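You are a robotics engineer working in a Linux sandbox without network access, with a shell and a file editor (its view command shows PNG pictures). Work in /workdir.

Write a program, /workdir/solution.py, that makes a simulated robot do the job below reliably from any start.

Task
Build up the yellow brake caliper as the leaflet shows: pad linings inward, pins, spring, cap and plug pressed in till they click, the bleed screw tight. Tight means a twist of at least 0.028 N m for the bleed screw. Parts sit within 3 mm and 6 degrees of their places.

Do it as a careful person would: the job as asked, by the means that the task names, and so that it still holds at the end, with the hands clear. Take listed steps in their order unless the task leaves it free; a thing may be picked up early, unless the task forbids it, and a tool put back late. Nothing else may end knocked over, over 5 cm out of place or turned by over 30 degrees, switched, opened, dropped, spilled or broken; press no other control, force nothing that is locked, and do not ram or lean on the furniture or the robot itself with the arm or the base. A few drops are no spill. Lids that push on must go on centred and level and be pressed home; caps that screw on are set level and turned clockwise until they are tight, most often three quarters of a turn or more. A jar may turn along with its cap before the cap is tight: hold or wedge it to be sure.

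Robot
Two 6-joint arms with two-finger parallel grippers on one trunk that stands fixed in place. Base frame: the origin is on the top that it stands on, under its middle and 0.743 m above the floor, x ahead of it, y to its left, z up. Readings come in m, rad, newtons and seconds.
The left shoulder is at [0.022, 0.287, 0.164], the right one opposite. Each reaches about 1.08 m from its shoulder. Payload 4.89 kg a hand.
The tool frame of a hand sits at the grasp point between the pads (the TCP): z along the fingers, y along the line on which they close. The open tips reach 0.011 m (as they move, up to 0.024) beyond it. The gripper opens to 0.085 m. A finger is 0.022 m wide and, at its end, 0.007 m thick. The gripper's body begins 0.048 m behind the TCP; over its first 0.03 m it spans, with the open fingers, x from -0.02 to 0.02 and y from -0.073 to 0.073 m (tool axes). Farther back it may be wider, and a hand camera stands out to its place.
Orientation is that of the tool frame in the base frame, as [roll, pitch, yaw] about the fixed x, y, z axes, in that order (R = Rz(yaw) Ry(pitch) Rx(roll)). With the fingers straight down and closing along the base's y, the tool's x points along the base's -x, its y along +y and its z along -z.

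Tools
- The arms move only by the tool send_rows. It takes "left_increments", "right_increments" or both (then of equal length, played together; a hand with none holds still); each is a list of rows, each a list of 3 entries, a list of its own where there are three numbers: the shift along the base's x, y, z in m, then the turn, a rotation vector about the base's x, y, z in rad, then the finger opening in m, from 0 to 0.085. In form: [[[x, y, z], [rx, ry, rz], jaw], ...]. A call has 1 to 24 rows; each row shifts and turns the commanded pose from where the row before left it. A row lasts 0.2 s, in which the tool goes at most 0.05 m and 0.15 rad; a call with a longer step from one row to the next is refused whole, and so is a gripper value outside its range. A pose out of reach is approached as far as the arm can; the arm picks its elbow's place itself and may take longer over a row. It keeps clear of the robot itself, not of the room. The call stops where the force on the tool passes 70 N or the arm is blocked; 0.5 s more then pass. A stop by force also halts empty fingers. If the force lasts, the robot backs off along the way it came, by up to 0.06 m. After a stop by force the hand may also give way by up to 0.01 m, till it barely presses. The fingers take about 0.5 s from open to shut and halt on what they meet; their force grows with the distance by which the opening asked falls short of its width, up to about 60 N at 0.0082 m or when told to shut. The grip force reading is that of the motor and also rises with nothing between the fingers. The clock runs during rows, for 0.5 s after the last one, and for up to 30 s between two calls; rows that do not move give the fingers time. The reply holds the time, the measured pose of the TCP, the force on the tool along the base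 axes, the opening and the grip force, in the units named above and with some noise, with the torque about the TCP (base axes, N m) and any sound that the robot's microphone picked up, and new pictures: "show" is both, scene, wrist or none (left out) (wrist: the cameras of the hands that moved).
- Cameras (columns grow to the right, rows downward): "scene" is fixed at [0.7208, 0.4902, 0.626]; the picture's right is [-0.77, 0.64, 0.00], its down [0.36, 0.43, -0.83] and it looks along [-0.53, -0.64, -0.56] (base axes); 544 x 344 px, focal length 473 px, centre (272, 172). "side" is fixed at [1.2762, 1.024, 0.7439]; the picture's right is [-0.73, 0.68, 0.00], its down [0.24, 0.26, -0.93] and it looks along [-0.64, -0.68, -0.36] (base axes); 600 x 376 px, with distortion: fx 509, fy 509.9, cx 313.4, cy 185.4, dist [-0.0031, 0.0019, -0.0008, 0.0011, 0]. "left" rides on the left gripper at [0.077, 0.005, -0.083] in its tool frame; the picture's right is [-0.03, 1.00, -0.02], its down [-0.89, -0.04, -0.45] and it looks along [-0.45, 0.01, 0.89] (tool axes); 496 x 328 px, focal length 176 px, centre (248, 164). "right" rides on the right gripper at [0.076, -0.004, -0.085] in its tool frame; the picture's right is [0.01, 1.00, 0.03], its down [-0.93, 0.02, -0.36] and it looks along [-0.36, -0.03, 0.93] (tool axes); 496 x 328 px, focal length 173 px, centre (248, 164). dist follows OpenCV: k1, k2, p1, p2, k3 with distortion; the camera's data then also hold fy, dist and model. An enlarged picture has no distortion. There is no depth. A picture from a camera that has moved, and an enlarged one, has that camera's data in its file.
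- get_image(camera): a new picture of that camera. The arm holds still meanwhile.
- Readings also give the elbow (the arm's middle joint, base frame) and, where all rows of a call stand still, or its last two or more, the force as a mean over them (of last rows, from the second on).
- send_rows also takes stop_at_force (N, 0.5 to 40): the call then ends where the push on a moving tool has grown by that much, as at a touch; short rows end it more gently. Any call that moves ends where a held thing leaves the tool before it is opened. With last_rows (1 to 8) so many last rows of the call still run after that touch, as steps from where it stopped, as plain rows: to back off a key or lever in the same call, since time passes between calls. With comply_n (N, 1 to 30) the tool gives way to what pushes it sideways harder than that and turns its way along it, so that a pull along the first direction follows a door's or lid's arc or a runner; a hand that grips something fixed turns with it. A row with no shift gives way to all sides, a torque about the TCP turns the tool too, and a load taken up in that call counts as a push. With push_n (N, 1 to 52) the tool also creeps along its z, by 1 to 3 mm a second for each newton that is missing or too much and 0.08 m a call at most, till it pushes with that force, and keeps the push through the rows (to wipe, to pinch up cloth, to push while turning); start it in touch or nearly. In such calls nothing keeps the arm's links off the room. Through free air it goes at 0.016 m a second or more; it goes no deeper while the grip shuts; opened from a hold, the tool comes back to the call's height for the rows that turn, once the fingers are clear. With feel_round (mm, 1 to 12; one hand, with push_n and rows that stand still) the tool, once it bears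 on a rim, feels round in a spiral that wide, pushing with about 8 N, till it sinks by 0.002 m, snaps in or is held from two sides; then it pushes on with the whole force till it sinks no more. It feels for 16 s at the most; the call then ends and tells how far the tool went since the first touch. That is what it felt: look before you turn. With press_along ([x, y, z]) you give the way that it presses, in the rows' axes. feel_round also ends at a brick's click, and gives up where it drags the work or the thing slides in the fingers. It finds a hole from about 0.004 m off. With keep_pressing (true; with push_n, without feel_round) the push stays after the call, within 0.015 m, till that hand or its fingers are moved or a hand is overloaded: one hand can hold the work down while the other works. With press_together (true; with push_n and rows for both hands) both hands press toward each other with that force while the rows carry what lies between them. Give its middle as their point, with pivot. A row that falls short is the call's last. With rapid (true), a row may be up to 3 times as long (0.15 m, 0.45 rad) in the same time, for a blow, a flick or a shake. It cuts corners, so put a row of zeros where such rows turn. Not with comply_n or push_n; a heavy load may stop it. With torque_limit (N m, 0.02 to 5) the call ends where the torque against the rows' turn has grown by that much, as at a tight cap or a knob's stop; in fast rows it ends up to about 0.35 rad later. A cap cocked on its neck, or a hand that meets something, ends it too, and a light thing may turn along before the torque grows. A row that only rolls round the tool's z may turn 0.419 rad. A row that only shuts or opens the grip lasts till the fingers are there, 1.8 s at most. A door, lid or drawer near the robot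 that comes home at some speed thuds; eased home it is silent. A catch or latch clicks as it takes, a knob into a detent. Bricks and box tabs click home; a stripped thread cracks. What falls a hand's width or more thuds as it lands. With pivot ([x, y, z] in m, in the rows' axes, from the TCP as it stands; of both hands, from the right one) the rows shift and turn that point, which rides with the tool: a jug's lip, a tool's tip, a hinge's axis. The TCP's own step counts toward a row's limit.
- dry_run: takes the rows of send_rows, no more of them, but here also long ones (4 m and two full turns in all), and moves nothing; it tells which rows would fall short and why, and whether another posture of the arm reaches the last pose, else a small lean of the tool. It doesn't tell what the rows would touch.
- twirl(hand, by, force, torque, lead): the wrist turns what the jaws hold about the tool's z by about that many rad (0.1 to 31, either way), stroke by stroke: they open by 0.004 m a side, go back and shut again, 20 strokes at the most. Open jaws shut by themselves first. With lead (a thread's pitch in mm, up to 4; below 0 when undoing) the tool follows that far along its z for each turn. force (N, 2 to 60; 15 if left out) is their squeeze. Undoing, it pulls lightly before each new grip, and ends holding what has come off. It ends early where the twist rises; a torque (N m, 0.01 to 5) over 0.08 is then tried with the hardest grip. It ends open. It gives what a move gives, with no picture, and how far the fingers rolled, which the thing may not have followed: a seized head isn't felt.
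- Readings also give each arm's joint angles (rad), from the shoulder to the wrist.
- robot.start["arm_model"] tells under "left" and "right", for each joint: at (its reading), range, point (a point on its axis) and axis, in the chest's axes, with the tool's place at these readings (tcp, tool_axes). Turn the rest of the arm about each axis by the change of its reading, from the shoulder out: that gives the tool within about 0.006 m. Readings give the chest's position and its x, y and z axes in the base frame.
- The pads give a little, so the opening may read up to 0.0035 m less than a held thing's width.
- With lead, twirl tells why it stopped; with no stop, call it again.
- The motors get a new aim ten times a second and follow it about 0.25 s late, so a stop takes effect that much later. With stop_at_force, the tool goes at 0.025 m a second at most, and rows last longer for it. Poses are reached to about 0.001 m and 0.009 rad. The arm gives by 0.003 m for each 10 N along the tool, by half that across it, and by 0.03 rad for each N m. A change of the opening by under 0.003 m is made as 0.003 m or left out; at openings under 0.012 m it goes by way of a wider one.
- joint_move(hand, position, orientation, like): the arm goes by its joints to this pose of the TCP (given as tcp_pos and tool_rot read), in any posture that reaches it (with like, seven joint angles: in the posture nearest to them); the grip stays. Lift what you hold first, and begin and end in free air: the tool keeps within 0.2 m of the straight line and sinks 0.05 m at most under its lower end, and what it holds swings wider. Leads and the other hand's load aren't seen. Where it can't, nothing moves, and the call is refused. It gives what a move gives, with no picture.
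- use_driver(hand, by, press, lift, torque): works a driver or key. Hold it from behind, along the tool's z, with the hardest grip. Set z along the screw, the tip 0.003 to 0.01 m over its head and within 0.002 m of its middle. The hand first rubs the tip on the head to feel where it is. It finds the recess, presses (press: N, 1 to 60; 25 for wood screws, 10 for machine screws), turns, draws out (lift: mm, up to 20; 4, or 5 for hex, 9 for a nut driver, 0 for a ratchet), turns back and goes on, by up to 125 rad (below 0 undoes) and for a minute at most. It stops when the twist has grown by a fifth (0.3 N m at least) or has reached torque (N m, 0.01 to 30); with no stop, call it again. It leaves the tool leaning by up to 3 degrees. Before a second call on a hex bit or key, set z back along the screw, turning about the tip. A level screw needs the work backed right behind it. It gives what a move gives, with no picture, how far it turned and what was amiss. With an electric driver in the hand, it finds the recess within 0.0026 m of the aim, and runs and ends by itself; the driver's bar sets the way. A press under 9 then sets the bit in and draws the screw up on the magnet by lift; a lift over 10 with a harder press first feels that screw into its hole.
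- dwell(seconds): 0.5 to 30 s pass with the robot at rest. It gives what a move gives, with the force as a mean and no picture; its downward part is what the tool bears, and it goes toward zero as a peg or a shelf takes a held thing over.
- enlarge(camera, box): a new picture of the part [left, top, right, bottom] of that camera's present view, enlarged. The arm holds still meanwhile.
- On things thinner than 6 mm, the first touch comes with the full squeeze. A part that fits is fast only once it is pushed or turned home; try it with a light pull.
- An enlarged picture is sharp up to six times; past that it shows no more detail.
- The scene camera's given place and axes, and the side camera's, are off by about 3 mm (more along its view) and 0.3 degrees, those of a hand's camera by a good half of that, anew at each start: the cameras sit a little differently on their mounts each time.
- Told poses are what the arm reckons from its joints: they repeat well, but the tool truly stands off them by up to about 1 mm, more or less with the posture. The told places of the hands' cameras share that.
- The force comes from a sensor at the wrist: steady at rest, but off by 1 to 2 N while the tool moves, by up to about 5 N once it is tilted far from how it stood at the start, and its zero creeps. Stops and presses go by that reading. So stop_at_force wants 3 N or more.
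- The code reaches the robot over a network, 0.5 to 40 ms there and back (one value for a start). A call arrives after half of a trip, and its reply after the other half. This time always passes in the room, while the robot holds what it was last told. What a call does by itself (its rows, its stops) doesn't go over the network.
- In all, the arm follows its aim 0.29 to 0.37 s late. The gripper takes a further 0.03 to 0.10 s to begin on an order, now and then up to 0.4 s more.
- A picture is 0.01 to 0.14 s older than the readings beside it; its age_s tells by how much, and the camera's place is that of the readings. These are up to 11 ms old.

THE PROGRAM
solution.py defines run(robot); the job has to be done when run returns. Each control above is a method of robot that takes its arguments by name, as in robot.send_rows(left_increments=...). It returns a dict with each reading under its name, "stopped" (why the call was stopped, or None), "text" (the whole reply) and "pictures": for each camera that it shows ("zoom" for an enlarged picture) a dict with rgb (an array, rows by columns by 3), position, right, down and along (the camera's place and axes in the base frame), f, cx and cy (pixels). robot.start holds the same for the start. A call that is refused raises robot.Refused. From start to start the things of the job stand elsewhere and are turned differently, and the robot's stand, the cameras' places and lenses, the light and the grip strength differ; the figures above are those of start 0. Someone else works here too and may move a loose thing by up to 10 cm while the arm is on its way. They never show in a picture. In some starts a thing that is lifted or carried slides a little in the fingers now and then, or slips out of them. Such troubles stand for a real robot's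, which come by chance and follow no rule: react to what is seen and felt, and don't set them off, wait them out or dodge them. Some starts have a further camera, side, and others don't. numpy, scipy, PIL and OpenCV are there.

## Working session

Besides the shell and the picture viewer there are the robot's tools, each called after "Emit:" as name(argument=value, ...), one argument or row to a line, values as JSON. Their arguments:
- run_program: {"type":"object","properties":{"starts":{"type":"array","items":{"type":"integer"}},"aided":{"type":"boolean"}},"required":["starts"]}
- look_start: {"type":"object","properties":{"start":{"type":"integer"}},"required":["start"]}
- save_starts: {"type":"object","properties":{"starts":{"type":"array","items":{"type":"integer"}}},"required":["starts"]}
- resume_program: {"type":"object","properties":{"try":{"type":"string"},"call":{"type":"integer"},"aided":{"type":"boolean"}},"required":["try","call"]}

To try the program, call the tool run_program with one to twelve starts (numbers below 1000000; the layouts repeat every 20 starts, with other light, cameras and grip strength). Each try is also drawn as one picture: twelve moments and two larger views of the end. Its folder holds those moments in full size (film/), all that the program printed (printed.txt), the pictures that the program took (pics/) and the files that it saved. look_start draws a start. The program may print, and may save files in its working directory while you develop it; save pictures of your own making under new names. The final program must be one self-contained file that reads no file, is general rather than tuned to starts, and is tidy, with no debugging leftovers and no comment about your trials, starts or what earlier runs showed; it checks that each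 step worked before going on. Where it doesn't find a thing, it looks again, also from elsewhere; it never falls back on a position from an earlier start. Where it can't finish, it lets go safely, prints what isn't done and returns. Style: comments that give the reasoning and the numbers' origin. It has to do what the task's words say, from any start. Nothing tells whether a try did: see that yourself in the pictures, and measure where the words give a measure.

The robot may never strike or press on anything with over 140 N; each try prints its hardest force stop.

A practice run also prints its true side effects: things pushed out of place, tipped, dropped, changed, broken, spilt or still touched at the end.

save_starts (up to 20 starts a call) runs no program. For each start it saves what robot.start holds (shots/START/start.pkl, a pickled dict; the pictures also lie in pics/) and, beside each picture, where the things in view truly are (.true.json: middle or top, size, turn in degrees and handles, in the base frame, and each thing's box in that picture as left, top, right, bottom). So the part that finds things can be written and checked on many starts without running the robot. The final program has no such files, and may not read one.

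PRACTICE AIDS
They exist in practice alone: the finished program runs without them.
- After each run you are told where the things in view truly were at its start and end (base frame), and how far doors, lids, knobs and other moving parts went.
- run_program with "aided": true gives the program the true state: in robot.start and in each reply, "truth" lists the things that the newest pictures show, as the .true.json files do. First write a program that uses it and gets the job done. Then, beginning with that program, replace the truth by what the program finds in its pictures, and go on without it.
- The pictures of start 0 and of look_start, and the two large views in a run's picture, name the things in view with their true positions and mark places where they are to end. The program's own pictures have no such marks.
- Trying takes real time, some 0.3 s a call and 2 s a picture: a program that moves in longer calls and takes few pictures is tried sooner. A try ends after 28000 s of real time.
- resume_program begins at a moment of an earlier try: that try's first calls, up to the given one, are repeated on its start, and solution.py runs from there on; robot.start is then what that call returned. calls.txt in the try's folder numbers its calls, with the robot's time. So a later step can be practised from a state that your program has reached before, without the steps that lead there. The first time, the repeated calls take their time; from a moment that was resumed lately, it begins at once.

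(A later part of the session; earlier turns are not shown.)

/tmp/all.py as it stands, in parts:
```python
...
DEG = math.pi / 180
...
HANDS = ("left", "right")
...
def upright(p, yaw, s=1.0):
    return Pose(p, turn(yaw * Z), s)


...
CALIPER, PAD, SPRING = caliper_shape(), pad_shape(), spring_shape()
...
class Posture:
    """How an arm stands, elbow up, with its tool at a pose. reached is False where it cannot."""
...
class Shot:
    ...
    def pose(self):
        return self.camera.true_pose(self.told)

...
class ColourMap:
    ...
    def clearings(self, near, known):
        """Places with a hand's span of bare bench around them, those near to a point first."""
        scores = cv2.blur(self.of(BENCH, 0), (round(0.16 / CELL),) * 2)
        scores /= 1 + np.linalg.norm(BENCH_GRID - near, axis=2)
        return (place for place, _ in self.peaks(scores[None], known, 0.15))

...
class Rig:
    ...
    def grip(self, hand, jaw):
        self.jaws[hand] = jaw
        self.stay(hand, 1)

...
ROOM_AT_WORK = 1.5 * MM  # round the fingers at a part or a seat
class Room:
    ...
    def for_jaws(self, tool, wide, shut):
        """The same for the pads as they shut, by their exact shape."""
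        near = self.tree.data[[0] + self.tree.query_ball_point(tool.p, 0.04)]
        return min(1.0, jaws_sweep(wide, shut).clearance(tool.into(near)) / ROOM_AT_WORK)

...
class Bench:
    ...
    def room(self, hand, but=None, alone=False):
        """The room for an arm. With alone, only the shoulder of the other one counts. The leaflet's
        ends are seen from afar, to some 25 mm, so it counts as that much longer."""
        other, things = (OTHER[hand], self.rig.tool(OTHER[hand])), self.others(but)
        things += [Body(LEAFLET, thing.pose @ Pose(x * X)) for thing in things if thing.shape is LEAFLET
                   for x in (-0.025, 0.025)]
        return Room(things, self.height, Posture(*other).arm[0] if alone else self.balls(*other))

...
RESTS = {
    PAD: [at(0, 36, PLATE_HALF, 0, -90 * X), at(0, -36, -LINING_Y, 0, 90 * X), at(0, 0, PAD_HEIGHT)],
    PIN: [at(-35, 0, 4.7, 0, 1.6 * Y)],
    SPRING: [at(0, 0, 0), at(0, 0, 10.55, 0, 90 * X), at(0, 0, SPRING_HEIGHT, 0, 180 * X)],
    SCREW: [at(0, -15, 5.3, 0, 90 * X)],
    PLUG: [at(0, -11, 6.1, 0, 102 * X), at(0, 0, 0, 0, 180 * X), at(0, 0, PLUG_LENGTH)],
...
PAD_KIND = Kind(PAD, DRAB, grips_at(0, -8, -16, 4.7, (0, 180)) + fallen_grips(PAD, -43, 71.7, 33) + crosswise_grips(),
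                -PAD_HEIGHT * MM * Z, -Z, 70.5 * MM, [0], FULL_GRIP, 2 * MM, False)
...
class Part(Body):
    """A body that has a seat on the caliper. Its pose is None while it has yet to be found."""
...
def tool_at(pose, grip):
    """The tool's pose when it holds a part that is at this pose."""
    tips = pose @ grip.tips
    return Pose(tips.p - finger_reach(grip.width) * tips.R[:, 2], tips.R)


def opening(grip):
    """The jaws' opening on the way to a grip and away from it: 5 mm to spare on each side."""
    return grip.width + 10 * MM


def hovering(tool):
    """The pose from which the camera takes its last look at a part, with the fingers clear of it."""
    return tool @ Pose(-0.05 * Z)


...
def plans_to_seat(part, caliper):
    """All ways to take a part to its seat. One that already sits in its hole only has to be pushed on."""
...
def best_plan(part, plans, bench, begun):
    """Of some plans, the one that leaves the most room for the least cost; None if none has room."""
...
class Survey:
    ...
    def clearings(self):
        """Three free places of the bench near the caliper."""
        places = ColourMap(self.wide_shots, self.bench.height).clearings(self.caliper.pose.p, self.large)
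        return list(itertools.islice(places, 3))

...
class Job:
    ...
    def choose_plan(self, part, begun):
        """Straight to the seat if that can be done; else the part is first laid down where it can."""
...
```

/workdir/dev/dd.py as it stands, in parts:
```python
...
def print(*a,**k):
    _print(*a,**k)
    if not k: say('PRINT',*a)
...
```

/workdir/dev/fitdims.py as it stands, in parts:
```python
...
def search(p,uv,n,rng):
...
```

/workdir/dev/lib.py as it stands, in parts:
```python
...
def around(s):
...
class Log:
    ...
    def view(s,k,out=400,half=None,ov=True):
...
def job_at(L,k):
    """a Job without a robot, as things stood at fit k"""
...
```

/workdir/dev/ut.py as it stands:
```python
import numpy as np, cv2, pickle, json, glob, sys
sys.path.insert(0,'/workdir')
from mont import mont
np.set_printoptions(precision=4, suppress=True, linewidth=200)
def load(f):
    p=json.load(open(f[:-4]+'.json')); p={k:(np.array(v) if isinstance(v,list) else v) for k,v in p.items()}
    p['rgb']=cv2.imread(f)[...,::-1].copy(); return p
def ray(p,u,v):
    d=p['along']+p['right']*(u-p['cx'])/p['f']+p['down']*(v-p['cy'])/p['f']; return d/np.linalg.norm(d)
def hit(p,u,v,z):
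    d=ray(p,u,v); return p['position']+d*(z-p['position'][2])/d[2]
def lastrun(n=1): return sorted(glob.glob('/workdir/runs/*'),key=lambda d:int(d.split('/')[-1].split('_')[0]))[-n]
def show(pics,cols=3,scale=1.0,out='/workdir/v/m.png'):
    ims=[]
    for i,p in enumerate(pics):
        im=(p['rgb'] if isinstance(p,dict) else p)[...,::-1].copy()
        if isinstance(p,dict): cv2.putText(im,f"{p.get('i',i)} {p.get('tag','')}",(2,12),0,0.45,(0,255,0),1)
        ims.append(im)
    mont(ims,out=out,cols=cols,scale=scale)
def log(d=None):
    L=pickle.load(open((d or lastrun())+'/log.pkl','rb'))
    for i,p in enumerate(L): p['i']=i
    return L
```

Emit:
run_program(
  starts=[61,67,74,78,62,68,75,76],
)

```text
start 61: the program ran to its end; ended at 2783 s after 1630 calls; force stops 0; side effects: none; picture: runs/048_start61/film.png
truly, at the start (base frame, m): caliper pad middle [0.505, -0.252, 0.044], turned 100.0 degrees; caliper pad middle [0.437, -0.264, 0.044], turned 100.0 degrees; pad pin middle [0.455, 0.154, 0.026], turned 91.0 degrees; pad pin middle [0.455, 0.203, 0.026], turned 91.0 degrees; pad spring middle [0.358, -0.312, 0.007], turned 87.0 degrees; bleed screw middle [0.404, 0.251, 0.018], turned 59.0 degrees; dust cap middle [0.471, 0.238, 0.021], turned 76.0 degrees; inlet plug middle [0.403, 0.3, 0.015], turned -172.0 degrees; small parts block middle [0.448, 0.227, 0.01], turned 91.0 degrees; pad rack middle [0.471, -0.258, 0.008], turned 100.0 degrees; leaflet middle [0.209, 0.017, 0.129], turned 96.0 degrees
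truly, at the end (base frame, m): caliper pad middle [0.46, -0.256, 0.039], turned 100.0 degrees; caliper pad middle [0.433, -0.265, 0.045], turned 100.0 degrees; pad pin middle [0.506, -0.028, 0.092], turned 97.0 degrees; pad pin middle [0.512, -0.074, 0.092], turned 97.0 degrees; pad spring middle [0.502, -0.052, 0.102], turned 97.0 degrees; bleed screw middle [0.404, 0.251, 0.018], turned 59.0 degrees; dust cap middle [0.471, 0.238, 0.021], turned 76.0 degrees; inlet plug middle [0.403, 0.3, 0.015], turned -172.0 degrees
back pad: DROP 2/10 [ 0.511 -0.257  0.173]
back pad: it was not found
back pad: it is no longer where it was seen
back pad: it was not found
back pad: the fingers missed it
back pad: neither hand has room to take it
FAILED the back pad could not be put in
front pad: it is no longer where it was seen
front pad: it was not found
front pad: it was not found
front pad: it was not found
FAILED the front pad could not be put in
first pin: DROP 4/15 [0.527 0.171 0.188]
spring: DROP 2/13 [ 0.353 -0.315  0.143]
real 4049 s, cpu 1778, 772 pictures, 303 MB

start 67: the program ran to its end; ended at 476 s after 391 calls; force stops 0; side effects: none; picture: runs/048_start67/film.png
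truly, at the start (base frame, m): caliper pad middle [0.51, -0.217, 0.042], turned 116.0 degrees; caliper pad middle [0.449, -0.247, 0.042], turned 116.0 degrees; pad pin middle [0.307, 0.134, 0.024], turned 126.0 degrees; pad pin middle [0.279, 0.173, 0.024], turned 126.0 degrees; pad spring middle [0.312, -0.215, 0.005], turned 114.0 degrees; bleed screw middle [0.21, 0.183, 0.016], turned -77.0 degrees; dust cap middle [0.265, 0.249, 0.019], turned -33.0 degrees; inlet plug middle [0.181, 0.222, 0.013], turned -127.0 degrees; pad rack middle [0.48, -0.232, 0.006], turned 116.0 degrees; leaflet middle [0.178, -0.265, 0.121], turned 125.0 degrees; small parts block middle [0.259, 0.189, 0.008], turned 126.0 degrees
truly, at the end (base frame, m): caliper pad middle [0.329, -0.042, 0.061], turned 130.0 degrees; caliper pad middle [0.357, -0.017, 0.061], turned -49.0 degrees; pad pin middle [0.363, -0.042, 0.089], turned -50.0 degrees; pad pin middle [0.332, -0.007, 0.089], turned 131.0 degrees; pad spring middle [0.343, -0.029, 0.099], turned 131.0 degrees; bleed screw middle [0.21, 0.183, 0.016], turned -76.0 degrees; dust cap middle [0.265, 0.249, 0.019], turned -33.0 degrees; inlet plug middle [0.181, 0.222, 0.013], turned -127.0 degrees
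back pad: DROP 5/11 [ 0.428 -0.139  0.189]
first pin: DROP 1/13 [0.372 0.158 0.085]
spring: DROP 4/10 [ 0.315 -0.184  0.174]
real 786 s, cpu 158, 117 pictures, 232 MB

start 74: the program ran to its end; ended at 669 s after 528 calls; force stops 0; side effects: none; picture: runs/048_start74/film.png
truly, at the start (base frame, m): caliper pad middle [0.523, -0.248, 0.049], turned 66.0 degrees; caliper pad middle [0.462, -0.221, 0.049], turned 66.0 degrees; pad pin middle [0.419, 0.177, 0.031], turned 60.0 degrees; pad pin middle [0.443, 0.218, 0.031], turned 60.0 degrees; pad spring middle [0.378, -0.22, 0.013], turned 101.0 degrees; bleed screw middle [0.424, 0.284, 0.023], turned -19.0 degrees; dust cap middle [0.494, 0.238, 0.026], turned 46.0 degrees; inlet plug middle [0.448, 0.325, 0.021], turned 86.0 degrees; pad rack middle [0.493, -0.235, 0.014], turned 66.0 degrees; small parts block middle [0.45, 0.242, 0.016], turned 60.0 degrees
truly, at the end (base frame, m): caliper pad middle [0.449, -0.026, 0.068], turned 92.0 degrees; caliper pad middle [0.488, -0.025, 0.068], turned -87.0 degrees; pad pin middle [0.564, 0.298, 0.003], turned 19.0 degrees; pad pin middle [0.474, -0.003, 0.095], turned 93.0 degrees; pad spring middle [0.469, -0.026, 0.105], turned 92.0 degrees; bleed screw middle [0.424, 0.284, 0.023], turned -19.0 degrees; dust cap middle [0.494, 0.238, 0.026], turned 46.0 degrees; inlet plug middle [0.448, 0.326, 0.021], turned 86.0 degrees
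back pad: DROP 7/11 [ 0.493 -0.108  0.208]
first pin: DROP 8/14 [0.56  0.027 0.192]
first pin: neither hand has room to take it
first pin: neither hand has room to take it
first pin: neither hand has room to take it
FAILED the first pin could not be put in
spring: DROP 4/11 [ 0.392 -0.197  0.181]
real 1177 s, cpu 284, 226 pictures, 233 MB

start 78: the program ran to its end; ended at 529 s after 384 calls; force stops 0; side effects: none; picture: runs/048_start78/film.png
truly, at the start (base frame, m): caliper pad middle [0.525, -0.375, 0.04], turned -81.0 degrees; caliper pad middle [0.46, -0.386, 0.04], turned -81.0 degrees; pad pin middle [0.546, 0.103, 0.023], turned 75.0 degrees; pad pin middle [0.558, 0.148, 0.023], turned 75.0 degrees; pad spring middle [0.332, -0.355, 0.005], turned 94.0 degrees; bleed screw middle [0.524, 0.206, 0.015], turned -67.0 degrees; dust cap middle [0.595, 0.198, 0.018], turned -100.0 degrees; inlet plug middle [0.536, 0.251, 0.013], turned -65.0 degrees; leaflet middle [0.299, -0.012, 0.12], turned 80.0 degrees; pad rack middle [0.493, -0.38, 0.006], turned 99.0 degrees; small parts block middle [0.559, 0.172, 0.008], turned 75.0 degrees
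truly, at the end (base frame, m): caliper pad middle [0.516, -0.149, 0.059], turned -93.0 degrees; caliper pad middle [0.479, -0.146, 0.059], turned 86.0 degrees; pad pin middle [0.503, -0.17, 0.086], turned 86.0 degrees; pad pin middle [0.506, -0.125, 0.086], turned 87.0 degrees; pad spring middle [0.498, -0.148, 0.095], turned 86.0 degrees; bleed screw middle [0.524, 0.206, 0.015], turned -67.0 degrees; dust cap middle [0.595, 0.198, 0.018], turned -100.0 degrees; inlet plug middle [0.536, 0.251, 0.013], turned -65.0 degrees
back pad: DROP 14/24 [ 0.492 -0.261  0.197]
first pin: DROP 1/12 [0.591 0.085 0.105]
spring: DROP 2/12 [ 0.332 -0.352  0.14 ]
real 838 s, cpu 167, 122 pictures, 226 MB

start 62: the program ran to its end; ended at 839 s after 512 calls; force stops 0; side effects: bc pad0 was dropped, not set down; picture: runs/048_start62/film.png
truly, at the start (base frame, m): caliper pad middle [0.452, -0.355, 0.044], turned 127.0 degrees; caliper pad middle [0.399, -0.395, 0.044], turned 127.0 degrees; pad pin middle [0.564, 0.041, 0.026], turned 125.0 degrees; pad pin middle [0.537, 0.08, 0.026], turned 125.0 degrees; pad spring middle [0.376, -0.259, 0.008], turned 113.0 degrees; bleed screw middle [0.47, 0.092, 0.019], turned 55.0 degrees; dust cap middle [0.506, 0.131, 0.021], turned 46.0 degrees; inlet plug middle [0.443, 0.131, 0.016], turned 153.0 degrees; pad rack middle [0.426, -0.375, 0.009], turned 127.0 degrees; small parts block middle [0.519, 0.097, 0.011], turned 125.0 degrees; leaflet middle [0.175, -0.053, 0.12], turned 88.0 degrees
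truly, at the end (base frame, m): caliper pad middle [0.521, -0.268, 0.008], turned 132.0 degrees; caliper pad middle [0.487, -0.152, 0.063], turned -89.0 degrees; pad pin middle [0.474, -0.175, 0.09], turned 91.0 degrees; pad pin middle [0.474, -0.129, 0.09], turned 91.0 degrees; pad spring middle [0.468, -0.152, 0.1], turned 91.0 degrees; bleed screw middle [0.47, 0.092, 0.019], turned 56.0 degrees; dust cap middle [0.506, 0.131, 0.021], turned 46.0 degrees; inlet plug middle [0.443, 0.131, 0.016], turned 153.0 degrees
back pad: DROP 4/12 [ 0.442 -0.328  0.233]
back pad: neither hand has room to take it
back pad: neither hand has room to take it
back pad: neither hand has room to take it
FAILED the back pad could not be put in
first pin: stopped in row 5 (left hand): the held thing left the tool; the commanded pose is now the measured one
spring: DROP 2/9 [ 0.378 -0.254  0.143]
real 1651 s, cpu 534, 247 pictures, 244 MB

start 68: the program ran to its end; ended at 2937 s after 1792 calls; force stops 0; side effects: bc pin0 on the floor; picture: runs/048_start68/film.png
truly, at the start (base frame, m): caliper pad middle [0.505, -0.363, 0.05], turned 139.0 degrees; caliper pad middle [0.46, -0.415, 0.05], turned 139.0 degrees; pad pin middle [0.516, 0.032, 0.032], turned 74.0 degrees; pad pin middle [0.529, 0.08, 0.032], turned 74.0 degrees; pad spring middle [0.301, -0.373, 0.013], turned 84.0 degrees; bleed screw middle [0.494, 0.141, 0.024], turned 89.0 degrees; dust cap middle [0.578, 0.101, 0.026], turned -30.0 degrees; inlet plug middle [0.507, 0.189, 0.021], turned 172.0 degrees; leaflet middle [0.279, -0.018, 0.141], turned 84.0 degrees; small parts block middle [0.53, 0.105, 0.016], turned 74.0 degrees; pad rack middle [0.483, -0.389, 0.014], turned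 139.0 degrees
truly, at the end (base frame, m): caliper pad middle [0.557, -0.275, 0.009], turned -158.0 degrees; caliper pad middle [0.512, -0.156, 0.07], turned -95.0 degrees; pad pin middle [0.774, -0.073, -0.737], turned -109.0 degrees; pad pin middle [0.5, -0.131, 0.098], turned 85.0 degrees; pad spring middle [0.38, -0.417, 0.015], turned 76.0 degrees; bleed screw middle [0.494, 0.141, 0.024], turned 89.0 degrees; dust cap middle [0.578, 0.101, 0.026], turned -30.0 degrees; inlet plug middle [0.507, 0.189, 0.021], turned 172.0 degrees
back pad: DROP 3/10 [ 0.497 -0.339  0.188]
back pad: neither hand has room to take it
back pad: neither hand has room to take it
back pad: neither hand has room to take it
FAILED the back pad could not be put in
first pin: DROP 8/13 [ 0.615 -0.119  0.193]
first pin: it is no longer where it was seen
first pin: it is no longer where it was seen
first pin: neither hand has room to take it
first pin: it was not found
first pin: neither hand has room to take it
FAILED the first pin could not be put in
spring: DROP 2/13 [ 0.306 -0.38   0.148]
spring: neither hand has room to take it
spring: neither hand has room to take it
spring: neither hand has room to take it
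FAILED the spring could not be put in
real 3929 s, cpu 1555, 832 pictures, 323 MB

start 75: the program ran to its end; ended at 2850 s after 1337 calls; force stops 0; side effects: none; picture: runs/048_start75/film.png
truly, at the start (base frame, m): caliper pad middle [0.393, -0.305, 0.05], turned 78.0 degrees; caliper pad middle [0.327, -0.29, 0.05], turned 78.0 degrees; pad pin middle [0.404, 0.104, 0.032], turned 60.0 degrees; pad pin middle [0.428, 0.146, 0.032], turned 60.0 degrees; pad spring middle [0.227, -0.276, 0.013], turned 74.0 degrees; bleed screw middle [0.41, 0.213, 0.024], turned 74.0 degrees; dust cap middle [0.462, 0.183, 0.027], turned -84.0 degrees; inlet plug middle [0.434, 0.255, 0.021], turned -110.0 degrees; small parts block middle [0.436, 0.17, 0.016], turned 60.0 degrees; pad rack middle [0.36, -0.298, 0.014], turned 78.0 degrees; leaflet middle [0.208, 0.006, 0.127], turned 89.0 degrees
truly, at the end (base frame, m): caliper pad middle [0.43, -0.115, 0.069], turned -91.0 degrees; caliper pad middle [0.431, -0.262, 0.021], turned -33.0 degrees; pad pin middle [0.417, -0.091, 0.097], turned 89.0 degrees; pad pin middle [0.416, -0.138, 0.097], turned 89.0 degrees; pad spring middle [0.266, -0.283, 0.011], turned 97.0 degrees; bleed screw middle [0.41, 0.213, 0.024], turned 74.0 degrees; dust cap middle [0.462, 0.183, 0.027], turned -84.0 degrees; inlet plug middle [0.434, 0.255, 0.021], turned -110.0 degrees
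back pad: DROP 7/11 [ 0.379 -0.178  0.239]
back pad: neither hand has room to take it
back pad: neither hand has room to take it
back pad: neither hand has room to take it
FAILED the back pad could not be put in
first pin: DROP 4/15 [0.488 0.104 0.194]
spring: DROP 1/12 [ 0.23  -0.278  0.117]
spring: neither hand has room to take it
spring: it is no longer where it was seen
spring: it is no longer where it was seen
spring: it is no longer where it was seen
spring: it was not found
spring: it was not found
FAILED the spring could not be put in
real 4131 s, cpu 1898, 564 pictures, 273 MB

start 76: the program ran to its end; ended at 979 s after 855 calls; force stops 0; side effects: bc pin0 on the floor; picture: runs/048_start76/film.png
truly, at the start (base frame, m): caliper pad middle [0.461, -0.414, 0.044], turned 76.0 degrees; caliper pad middle [0.394, -0.397, 0.044], turned 76.0 degrees; pad pin middle [0.508, 0.031, 0.026], turned 62.0 degrees; pad pin middle [0.531, 0.074, 0.026], turned 62.0 degrees; pad spring middle [0.293, -0.36, 0.007], turned 102.0 degrees; bleed screw middle [0.51, 0.142, 0.018], turned -51.0 degrees; dust cap middle [0.555, 0.09, 0.021], turned 157.0 degrees; inlet plug middle [0.534, 0.185, 0.015], turned 0.0 degrees; small parts block middle [0.537, 0.099, 0.01], turned 62.0 degrees; pad rack middle [0.428, -0.406, 0.008], turned 76.0 degrees; leaflet middle [0.217, -0.005, 0.129], turned 75.0 degrees
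truly, at the end (base frame, m): caliper pad middle [0.507, -0.155, 0.064], turned -97.0 degrees; caliper pad middle [0.505, -0.333, 0.003], turned 23.0 degrees; pad pin middle [1.387, -0.299, -0.742], turned 79.0 degrees; pad pin middle [0.498, -0.13, 0.092], turned 83.0 degrees; pad spring middle [0.489, -0.153, 0.102], turned 83.0 degrees; bleed screw middle [0.51, 0.142, 0.018], turned -51.0 degrees; dust cap middle [0.555, 0.09, 0.021], turned 157.0 degrees; inlet plug middle [0.534, 0.185, 0.015], turned 0.0 degrees
back pad: DROP 8/13 [ 0.459 -0.236  0.234]
back pad: neither hand has room to take it
back pad: neither hand has room to take it
back pad: neither hand has room to take it
FAILED the back pad could not be put in
first pin: DROP 9/13 [ 0.612 -0.159  0.188]
first pin: it was not found
first pin: it was not found
first pin: it was not found
FAILED the first pin could not be put in
spring: DROP 4/13 [ 0.319 -0.343  0.177]
real 1633 s, cpu 436, 446 pictures, 252 MB
```

```bash
cd /workdir/dev && cat > t50.py <<'EOF'
from lib import *
import time,re
ims=[]
for s,name in ((62,'back pad'),(68,'back pad'),(75,'back pad'),(76,'back pad'),(74,'first pin'),(68,'spring'),(75,'spring'),(61,'back pad')):
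    L=Log(f'048_start{s}'); R=[]
    for l in open(L.d+'/trace.txt'):
        m=re.search(rf'FALLEN {name}.* m(\S+) fit (\d+)',l)
        if m: R.append((float(m[1]),int(m[2])))
        if f'{name}: neither' in l or f'{name}: it was not' in l: break
    m,k=max(R)
    j=k
    while L.F[j-1]['caller']=='<lambda>': j-=1
    k=max(range(j,k+1),key=lambda i:L.F[i]['match']+0.08*(i==k))
    J,part,b=job_at(L,k); part.pose=b.pose; t=time.time()
    try:
        p=J.choose_plan(part,False); print(s,k,m,p.hand,p.grip.cost,p.grip.short,p.rest and p.rest.p.round(3),round(time.time()-t,1))
    except Trouble as e:
        best=[]
        for g in part.kind.grips:
            tl=tool_at(part.pose,g)
            if tl.lean>110*DEG:
              for h in HANDS:
                r=J.bench.room(h,but=part,alone=True)
                v=(r.around(Posture(h,tl),opening(g),ROOM_AT_WORK),r.around(Posture(h,hovering(tl)),opening(g),ROOM_AT_WORK),r.for_jaws(tl,opening(g),g.width))
                best.append((round(min(v),2),np.round(v,2).tolist(),h,round(g.cost,2)))
        print(s,k,m,name,e,round(time.time()-t,1),[c.round(2).tolist() for c in J.survey.clearings()],sorted(best)[::-1][:3])
    ims+=L.view(k,480,0.1)[:1]
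show(ims,4)
EOF
python t50.py
```

```text
62 279 0.78 back pad neither hand has room to take it 5.0 [[0.34, -0.23, -0.0], [0.59, -0.3, -0.0], [0.34, -0.08, -0.0]] [(np.float64(-0.67), [-0.67, -0.32, 1.0], 'left', 1.45), (np.float64(-1.18), [-1.18, -0.88, 1.0], 'left', 1.3), (np.float64(-1.3), [-1.3, -0.88, 1.0], 'left', 1.33)]
68 479 0.74 back pad neither hand has room to take it 6.0 [[0.61, -0.27, -0.0], [0.62, -0.09, -0.0], [0.32, -0.33, -0.0]] [(np.float64(0.67), [0.67, 1.0, 1.0], 'right', 1.33), (np.float64(0.25), [0.25, 0.83, 1.0], 'left', 1.33), (np.float64(-0.54), [-0.54, 1.0, 1.0], 'right', 1.33)]
75 123 0.36 back pad neither hand has room to take it 3.6 [[0.52, -0.29, 0.0], [0.55, -0.01, 0.0], [0.41, -0.44, 0.0]] [(np.float64(-3.47), [-3.47, -3.22, -1.77], 'left', 1.45), (np.float64(-3.47), [-3.47, -3.22, -1.77], 'left', 1.45), (np.float64(-5.63), [-5.63, -2.11, -2.45], 'left', 1.3)]
76 99 0.88 back pad neither hand has room to take it 3.8 [[0.58, -0.34, -0.01], [0.34, -0.23, -0.01], [0.62, -0.09, -0.01]] [(np.float64(-0.63), [-0.38, 0.28, -0.63], 'left', 1.45), (np.float64(-0.63), [-0.38, 0.28, -0.63], 'left', 1.45), (np.float64(-0.64), [-0.64, 0.03, 1.0], 'left', 1.3)]
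74 364 0.61 first pin neither hand has room to take it 16.3 [[0.33, -0.09, -0.0], [0.58, 0.13, -0.0], [0.34, 0.07, -0.0]] [(np.float64(-1.65), [-1.65, -1.5, 0.18], 'left', 1.94), (np.float64(-1.65), [-1.65, -1.5, 0.18], 'left', 1.34), (np.float64(-1.7), [-1.7, -1.57, 1.0], 'left', 1.64)]
68 3364 0.46 spring neither hand has room to take it 2.6 [[0.61, -0.27, -0.0], [0.62, -0.09, -0.0], [0.32, -0.33, -0.0]] []
75 1101 0.58 spring neither hand has room to take it 4.2 [[0.52, -0.29, 0.0], [0.55, -0.01, 0.0], [0.41, -0.44, 0.0]] [(np.float64(-0.76), [-0.76, 1.0, 1.0], 'right', 1.33), (np.float64(-0.76), [-0.76, 1.0, 1.0], 'left', 1.33), (np.float64(-0.76), [-0.76, 1.0, 1.0], 'left', 1.33)]
61 288 0.36 back pad neither hand has room to take it 3.8 [[0.62, -0.23, -0.01], [0.61, 0.13, -0.01], [0.26, -0.29, -0.01]] [(np.float64(-2.51), [-2.51, 1.0, -2.3], 'right', 1.45), (np.float64(-2.63), [-2.51, -2.63, -2.3], 'left', 1.45), (np.float64(-2.63), [-2.51, -2.63, -2.3], 'left', 1.45)]
```

View /workdir/v/m.png

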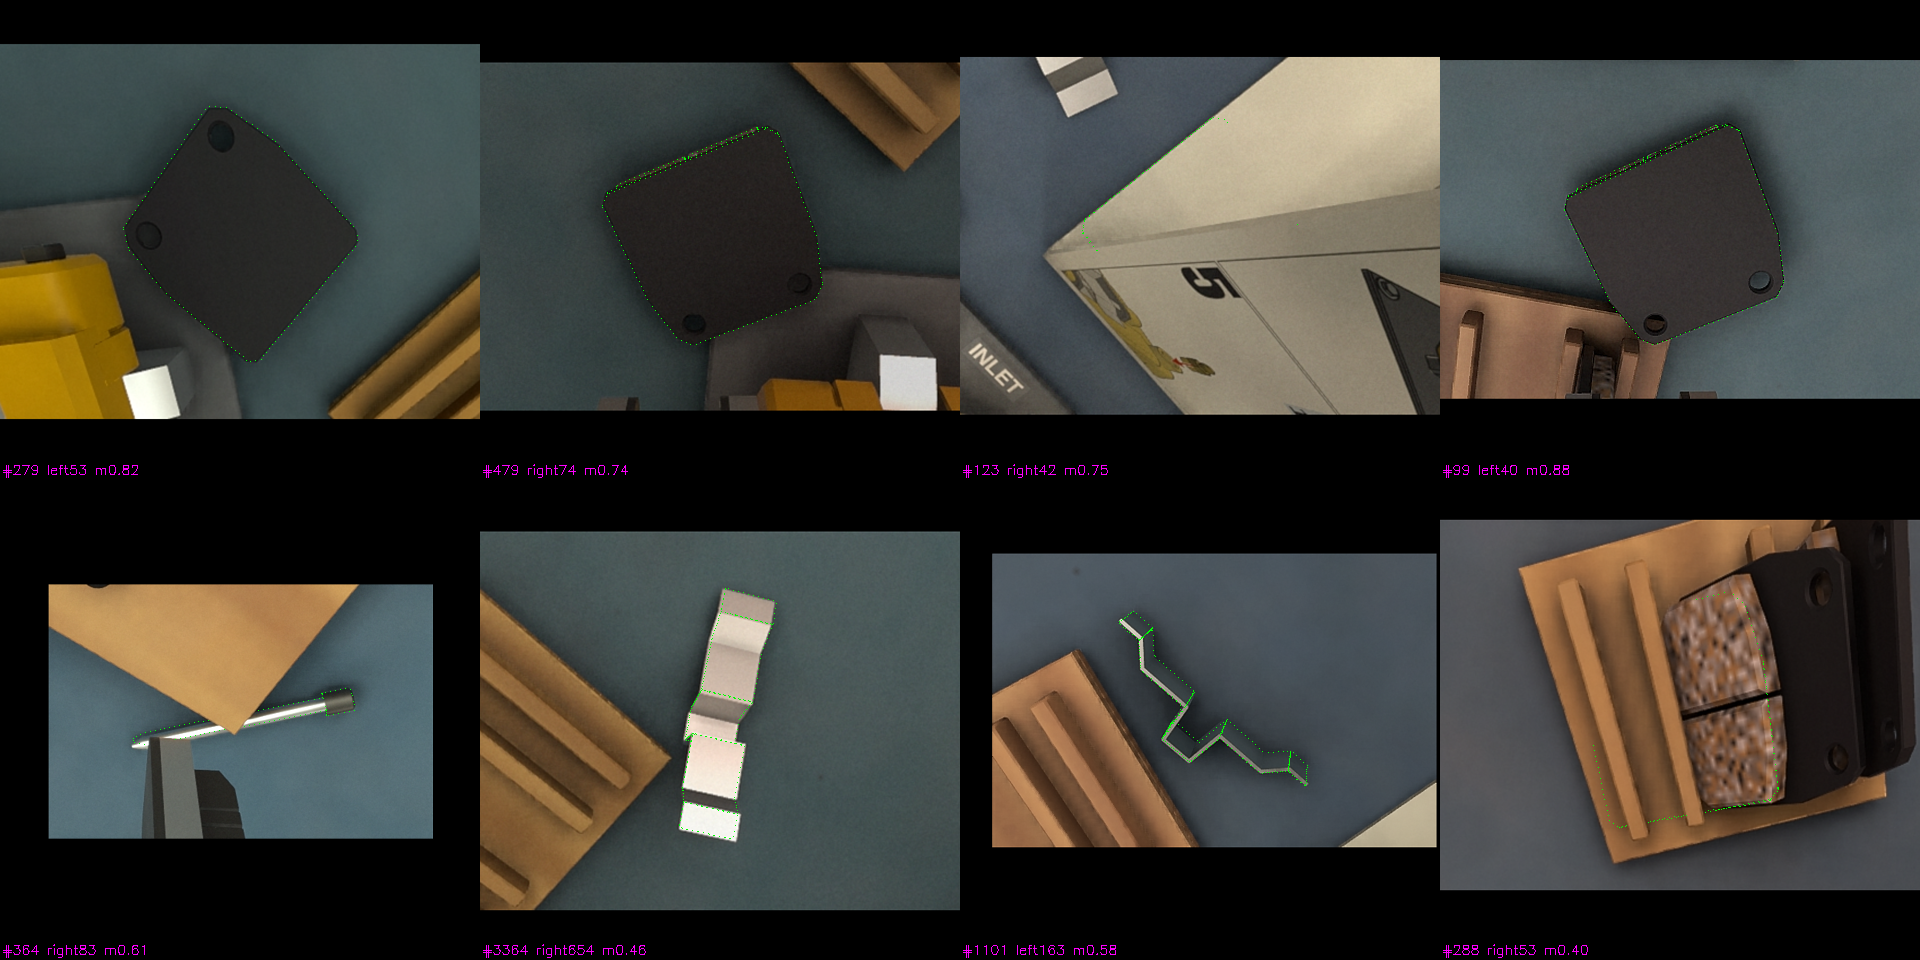

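```bash
cd /workdir/dev && cat > t51.py <<'EOF'
from lib import *
for s,k in ((68,479),(62,279),(76,99)):
    L=Log(f'048_start{s}'); J,part,b=job_at(L,k)
    for seat in (J.parts[0].seat,J.parts[1].seat):
        out=[]
        for rest in RESTS[PAD]:
            n=0
            for place in J.survey.clearings():
                for yaw in range(0,360,45):
                    laid=Part('x',PAD_KIND,seat); laid.pose=upright(place,yaw*DEG,b.pose.s)@rest
                    n+=bool(best_plan(laid,plans_to_seat(laid,J.caliper),J.bench,False))
            out.append(n)
        print(s,seat.p[1].round(3),out)
EOF
python t51.py
```

```text
68 0.023 [0, 0, 24]
68 -0.023 [0, 0, 24]
62 0.023 [0, 1, 16]
62 -0.023 [1, 0, 16]
76 0.023 [0, 1, 23]
76 -0.023 [3, 0, 23]
```

```bash
cd /workdir && cat mk.sh && wc -l src/*.py && grep -n "RESTS" src/*.py
```

```text
#!/bin/bash
# mk.sh [extra dev files]: builds solution.py from src (plus the extras)
cd /workdir; cat src/*.py > solution.py
for f in "$@"; do echo >> solution.py; cat dev/$f >> solution.py; done
python -m py_compile solution.py && wc -l solution.py
   105 src/a_head.py
   113 src/b_shape.py
   156 src/c_models.py
   101 src/d_arm.py
   237 src/e_vision.py
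   265 src/f_search.py
   144 src/g_rig.py
    88 src/h_room.py
   132 src/i_bench.py
   260 src/j_parts.py
   327 src/k_survey.py
   380 src/l_job.py
  2308 total
src/j_parts.py:28:RESTS = {
src/j_parts.py:69:    for rest, yaw, lean in itertools.product(RESTS[shape], (90, 270), leans):
src/j_parts.py:82:                 1.3 + abs(x) / 100, math.inf) for rest in RESTS[PAD][:2] for yaw in (0, 180) for x in (0, -15, 15)]
src/j_parts.py:216:    return [upright(place, yaw * DEG, part.pose.s) @ rest for place in places for rest in RESTS[part.shape][:2]
src/k_survey.py:169:                     for pose in [stand @ rest] for middle in [pose.out(sign.middle)]] for rest in RESTS[shape]]
```

```bash
cd /workdir && cat src/j_parts.py
```

```text
# ---------------------------------------------------------------------------------------------
# The parts: how each is held, and how it goes in
# ---------------------------------------------------------------------------------------------

# tips: the fingertips' pose in the part's frame. width: the opening read when it is held there.
# cost: how much room the grip is worth less than the best one. short: how far from its seat the
# part is when the fingers are in the way and have to take it anew.
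Grip = collections.namedtuple("Grip", "tips width cost short")

# nose: the point that enters first. way: where it goes, in the caliper's frame. stroke: from the
# nose entering to the seat. spins: the turns about z that leave the part as it is. squeeze: how far
# the jaws are told to shut beyond its width. bears: how far before its seat it may come to a stop
# by right, to be pressed or screwed on from there. clicks: whether it has a catch.
Kind = collections.namedtuple("Kind", "shape colour grips nose way stroke spins squeeze bears clicks")


def at(x, y, z, yaw=0, tip=ZERO):
    """A pose from mm and degrees: first tipped by a rotation vector, then turned by yaw."""
    return Pose(MM * np.array([x, y, z]), turn(yaw * DEG * Z) @ turn(np.multiply(tip, DEG)))


def tipped(pose, hinge, tip):
    """A pose turned about a hinge's origin, by a rotation vector in degrees along the hinge's axes."""
    return hinge @ at(0, 0, 0, 0, tip) @ hinge.inverse() @ pose


# The ways that a part can lie on a level top, the steadiest two first.
RESTS = {
    PAD: [at(0, 36, PLATE_HALF, 0, -90 * X), at(0, -36, -LINING_Y, 0, 90 * X), at(0, 0, PAD_HEIGHT)],
    PIN: [at(-35, 0, 4.7, 0, 1.6 * Y)],
    SPRING: [at(0, 0, 0), at(0, 0, 10.55, 0, 90 * X), at(0, 0, SPRING_HEIGHT, 0, 180 * X)],
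    SCREW: [at(0, -15, 5.3, 0, 90 * X)],
    PLUG: [at(0, -11, 6.1, 0, 102 * X), at(0, 0, 0, 0, 180 * X), at(0, 0, PLUG_LENGTH)],
    CAP: [at(0, 0, CAP_LENGTH), at(0, -7, 6.4, 0, 90 * X), at(0, 0, 0, 0, 180 * X)]}

LEANS = (0, -12, 12, -22, 22)


def grips_at(x, z, lowest, width, yaws, leans=LEANS, cost=0.0, short=0.0):
    """Grips with the fingers' middle line through a point (mm) and their lowest corner at a level.
    They may lean about the line on which they close, which takes the wrist round what is near."""
    grips = []
    for yaw, lean in itertools.product(yaws, leans):
        sin, cos = abs(math.sin(lean * DEG)), math.cos(lean * DEG)
        depth = (z - lowest - CORNER_X * sin - CORNER_RADIUS * (1 - cos)) / cos
        line = Pose(MM * np.array([x, 0, z]), pointing_down(yaw * DEG) @ turn(lean * DEG * Y))
        grips.append(Grip(line @ Pose(depth * MM * Z), width * MM, cost + abs(lean) / 100, short * MM))
    return grips


def pin_grips():
    """By the head, best with the camera over the point. Where the hand cannot get that far back
    from the caliper, by the shank between the cradle's posts, to be fed in hand over hand. Off a
    flat top, the fingertips get just past its middle."""
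    grips, depths = [], [(lean, -8) for lean in LEANS] + [(0, -2.3)]
    for yaw, (lean, lowest) in itertools.product((0, 180), depths):
        ahead = 11.5 + abs(lean) / 7  # from the fingers' middle to where they meet the washer
        cost = 0.6 * (yaw != 0) + 0.4 * (lowest != -8)
        grips += grips_at(-ahead, 0, lowest, 9.1, [yaw], [lean], cost)
        for x, width in ((-6, 9.1), (-2, 9.1), (2, 9.1), (17, 5), (25, 5), (34, 5), (39, 5), (43, 5), (47, 5)):
            grips += grips_at(x, 0, lowest, width, [yaw], [lean], cost + 0.6 + x / 50, short=x + ahead + 1.5)
    return grips


def fallen_grips(shape, lowest, width, short, leans=(25, 35, 45, 90)):
    """For a part that lies on its side: the fingers lean far off its axis, so that leaning the hand
    over stands it up. Their corners reach along it to a level (mm), and to 1.3 mm over what it lies on."""
    grips, corners = [], box((-CORNER_X, CORNER_X), [0], [-CORNER_RADIUS])
    for rest, yaw, lean in itertools.product(RESTS[shape], (90, 270), leans):
        side, ways = round(rest.R[2, 1]), np.array([X, rest.R[2], Z])
        if side:
            axes = turn(-side * lean * DEG * X) @ pointing_down(yaw * DEG)
            levels = (0, CORNER_RADIUS + 1.3 - rest.p[2] / MM, CORNER_RADIUS + lowest)
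            tips = np.linalg.solve(ways, levels - (corners @ axes.T @ ways.T).min(0))
            grips.append(Grip(Pose(tips * MM, axes), width * MM, 1.1 + abs(lean - 45) / 200, short * MM))
    return grips


def crosswise_grips():
    """For a pad that lies flat with no room at its sides: by top and foot, only to lay it elsewhere."""
    return [Grip(rest.inverse() @ Pose(MM * np.array([x, 0, 1.3]), pointing_down(yaw * DEG)), PAD_HEIGHT * MM,
                 1.3 + abs(x) / 100, math.inf) for rest in RESTS[PAD][:2] for yaw in (0, 180) for x in (0, -15, 15)]


FULL_GRIP = 10 * MM
STROKE = 120 * DEG  # the wrist turns the screw by two flats at a time
ALL_ROUND, FLATS = range(0, 360, 30), range(0, 360, 60)
# By the back plate's top, in the middle, where the fingers pass between the caliper's lugs.
PAD_KIND = Kind(PAD, DRAB, grips_at(0, -8, -16, 4.7, (0, 180)) + fallen_grips(PAD, -43, 71.7, 33) + crosswise_grips(),
                -PAD_HEIGHT * MM * Z, -Z, 70.5 * MM, [0], FULL_GRIP, 2 * MM, False)
PIN_KIND = Kind(PIN, DRAB, pin_grips(), PIN_LENGTH * MM * X, Y, PIN_LENGTH * MM, [0], FULL_GRIP, 55 * MM, True)
# By the walls of its hat, or else by its edges, so that the fingers stay clear of the pads.
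SPRING_KIND = Kind(SPRING, STEEL, grips_at(0, 20, 12.5, 17.3, (90, 270)) +
                   grips_at(0, 20, 14, 21.1, (0, 180), cost=0.3) + fallen_grips(SPRING, 12.5, 17.3, 3),
                   ZERO, -Z, 10 * MM, [0, 180], FULL_GRIP, 5 * MM, True)
# By two flats of its hexagon, and upright, as the wrist has to turn it.
SCREW_KIND = Kind(SCREW, BRASS, grips_at(0, -14, -17.3, 10.5, FLATS, [0]) + fallen_grips(SCREW, -23, 11.5, 6),
                  -SCREW_LENGTH * MM * Z, -Z, 10.1 * MM, FLATS, 5 * MM, 7.5 * MM, False)
# By its knob. Upside down, it is taken by its stem and laid on its side first; so is the cap.
PLUG_KIND = Kind(PLUG, RED, grips_at(0, -5, -9.5, 12.4, ALL_ROUND) +
                 fallen_grips(PLUG, -11, 12.4, 2, (25, 35, 90)) + fallen_grips(PLUG, -31.5, 8.4, 40, [141]),
                 -PLUG_LENGTH * MM * Z, -Z, 9 * MM, ALL_ROUND, FULL_GRIP, 5 * MM, True)
# The cap is hollow rubber: a full grip flattens it to 7 mm.
CAP_KIND = Kind(CAP, BLACK, grips_at(0, -5, -9, 12.8, ALL_ROUND) +
                fallen_grips(CAP, -13.5, 12.8, 3) + fallen_grips(CAP, -20, 12.8, 40, [135]),
                -CAP_LENGTH * MM * Z, -Z, 11 * MM, ALL_ROUND, 6 * MM, 6 * MM, True)

# Where the parts are laid out: the holder, the places in it, and how far from them they may sit.
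HOLES = ((24, 42.7), (71.75, 42.7))
HOMES = {
    PAD: (RACK, [at(x, slot * RACK_SLOT_Y + side * 4.77, RACK_FLOOR + PAD_HEIGHT, 90 - 90 * side)
                 for slot in (-1, 1) for side in (-1, 1) for x in range(-28, 29, 7)], 0.002),
    PIN: (BLOCK, [at(x, side * CRADLE_Y + y, CRADLE_Z, 90 * side)
                  for x in CRADLE_XS for side in (-1, 1) for y in range(-12, 13, 4)], 0.002),
    SCREW: (BLOCK, [at(x, y, 38.6, yaw) for x, y in HOLES for yaw in (0, 20, 40)], 0.005),
    PLUG: (BLOCK, [at(x, y, 32.1) for x, y in HOLES], 0.005),
    CAP: (BLOCK, [], 0)}

# seat: the part's place in the caliper's frame, turned the way that suits the hand. rest: instead of
# that, the pose in which it is to be laid down. tools: the tool's poses that need room.
Plan = collections.namedtuple("Plan", "hand grip seat rest tools")


class Part(Body):
    """A body that has a seat on the caliper. Its pose is None while it has yet to be found."""

    def __init__(self, name, kind, seat):
        super().__init__(kind.shape, None)
        self.name, self.kind, self.seat = name, kind, seat
        self.fast = False   # whether it has clicked, or been screwed tight
        self.traces = []    # the places where it was last known to be, the latest first
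        self.failures = []  # the plans that came to nothing
        self.barred = []    # those of them that were out of reach, as it lies now

    @property
    def colour(self):
        """The colour to look for. The spring shines only while it stands as it was laid out."""
        return None if self.shape is SPRING and self.traces else self.kind.colour

    def lose(self, place):
        self.pose, self.hand, self.traces, self.barred = None, None, [place] + self.traces, []

    def trust(self, body):
        """How much a match counts: less where the part has turned out not to be."""
        return 0.85 ** sum(norm(body.pose.p - place) < 0.02 for place in self.traces[1:] if body.pose)


def tool_at(pose, grip):
    """The tool's pose when it holds a part that is at this pose."""
    tips = pose @ grip.tips
    return Pose(tips.p - finger_reach(grip.width) * tips.R[:, 2], tips.R)


def opening(grip):
    """The jaws' opening on the way to a grip and away from it: 5 mm to spare on each side."""
    return grip.width + 10 * MM


def hovering(tool):
    """The pose from which the camera takes its last look at a part, with the fingers clear of it."""
    return tool @ Pose(-0.05 * Z)


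# A part sets out with its nose so far before the hole. Before that it is measured so far higher up,
# where it is clear of the caliper even if it has slid in the fingers.
STAND_OFF, OVER_SEAT = 3 * MM, 16 * MM


# Turns in the caliper's frame that swing a pin's head up or aside, the smallest first.
SLANTS = sorted(box(range(-12, 1), [0], range(-20, 21)), key=norm)


def on_way(part, seat, caliper, back):
    """A part's pose so far before its seat. Where the mast stands close before the caliper, a pin
    enters aslant, by as little as takes its head past; its lug, 13 mm deep, has play for that."""
    pose = caliper.pose @ seat.shifted(-back * part.kind.way)
    if part.shape is not PIN:
        return pose
    hinge = Pose(pose.out(min(back + 6.5 * MM, PIN_LENGTH) * X), caliper.pose.R)
    slanted = (tipped(pose, hinge, slant) for slant in SLANTS)
    return next((pin for pin in slanted if MAST_STEM.clearance(pin.out(PIN.patch.skin)) > 1.5 * MM), pose)


def short_of_seat(part, pose, caliper):
    """How far a part's nose is from where it belongs: back along its way, and to the side."""
    off = caliper.pose.into(pose.out(part.kind.nose)) - part.seat.out(part.kind.nose)
    back = -off @ part.kind.way
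    return back, norm(off + back * part.kind.way)


def is_begun(part, pose, caliper):
    """Whether a part at this pose sits in its hole, if not all the way."""
    back, aside = short_of_seat(part, pose, caliper)
    return back < part.kind.stroke - MM and aside < 6 * MM


def plans_to_seat(part, caliper):
    """All ways to take a part to its seat. One that already sits in its hole only has to be pushed on."""
    kind, begun, back = part.kind, is_begun(part, part.pose, caliper), short_of_seat(part, part.pose, caliper)[0]
    grips = [grip for grip in kind.grips if grip.short <= (max(0, back - 10 * MM) if begun else kind.stroke)]
    before = functools.cache(lambda seat, by: on_way(part, seat, caliper, by))
    for grip, seat in itertools.product(grips, spun(part.seat, kind.spins)):
        if begun and norm(turn_between(part.pose.R, caliper.pose.R @ seat.R)) > 0.6:
            continue
        tools = [tool_at(part.pose, grip), tool_at(before(seat, grip.short), grip)]
        tools += [hovering(tool) for tool in tools]
        if not begun:
            tools += [tool_at(before(seat, kind.stroke + STAND_OFF), grip).shifted(up * Z) for up in (0, OVER_SEAT)]
        if part.shape is SCREW and not grip.short:
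            tools += [tools[1] @ upright(ZERO, share * STROKE) for share in (0.25, 0.5, 0.75, 1, 1.25)]
        yield from (Plan(hand, grip, seat, None, tools) for hand in HANDS)


def resting_poses(part, places):
    """The poses in which a part can be laid down at some places, on its feet or on its side."""
    return [upright(place, yaw * DEG, part.pose.s) @ rest for place in places for rest in RESTS[part.shape][:2]
            for yaw in range(0, 360, 45) if rest.lean < 120 * DEG]


def plans_to_lay_down(part, pose):
    """All ways to take a part to such a pose."""
    for grip in part.kind.grips:
        tools = [tool_at(part.pose, grip), tool_at(pose, grip)]
        if all(tool.lean > 110 * DEG for tool in tools):
            yield from (Plan(hand, grip, None, pose, tools + [hovering(tool) for tool in tools]) for hand in HANDS)


def best_plan(part, plans, bench, begun):
    """Of some plans, the one that leaves the most room for the least cost; None if none has room."""
    rooms, known, ranked = {hand: bench.room(hand, but=part, alone=True) for hand in HANDS}, {}, []

    def rating(hand, tool, grip):
        key = (hand, *tool.p.round(3), *tool.R.round(2).flat, grip.width)
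        if key not in known:
            posture = Posture(hand, tool)
            known[key] = rooms[hand].around(posture, opening(grip), ROOM_AT_WORK), posture.roll, posture.bend
        return known[key]

    for plan in plans:
        hand, grip = plan.hand, plan.grip
        if any(barred.hand == hand and barred.grip is grip for barred in part.barred):
            continue
        if any(rating(hand, tool, grip)[0] <= 0 for tool in plan.tools):
            continue
        spare, rolls, bends = zip(*(rating(hand, tool, grip) for tool in plan.tools))
        if not begun:
            spare += (rooms[hand].for_jaws(plan.tools[0], opening(grip), grip.width),)
        cost = grip.cost + 0.1 * (hand != bench.busy) + 0.02 * (np.ptp(rolls) + np.abs(rolls).max())
        cost += 3 * max(0, max(bends) - 2.6)  # a sharply bent elbow brings the forearm up against the robot
        cost += sum(0.08 * (failed.hand == hand) + 0.05 * (failed.grip is grip) for failed in part.failures)
        ranked.append((min(spare), cost, plan))
    parking, best_worth, best = functools.cache(bench.parking), -math.inf, None
    for room, cost, plan in sorted(ranked, key=lambda entry: entry[1] - entry[0]):
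        if room > 0 and room - cost > best_worth:
            room = min(room, parking(plan.hand)(plan.tools)[0])
            if room > 0 and room - cost > best_worth:
                best_worth, best = room - cost, plan
    return best
```

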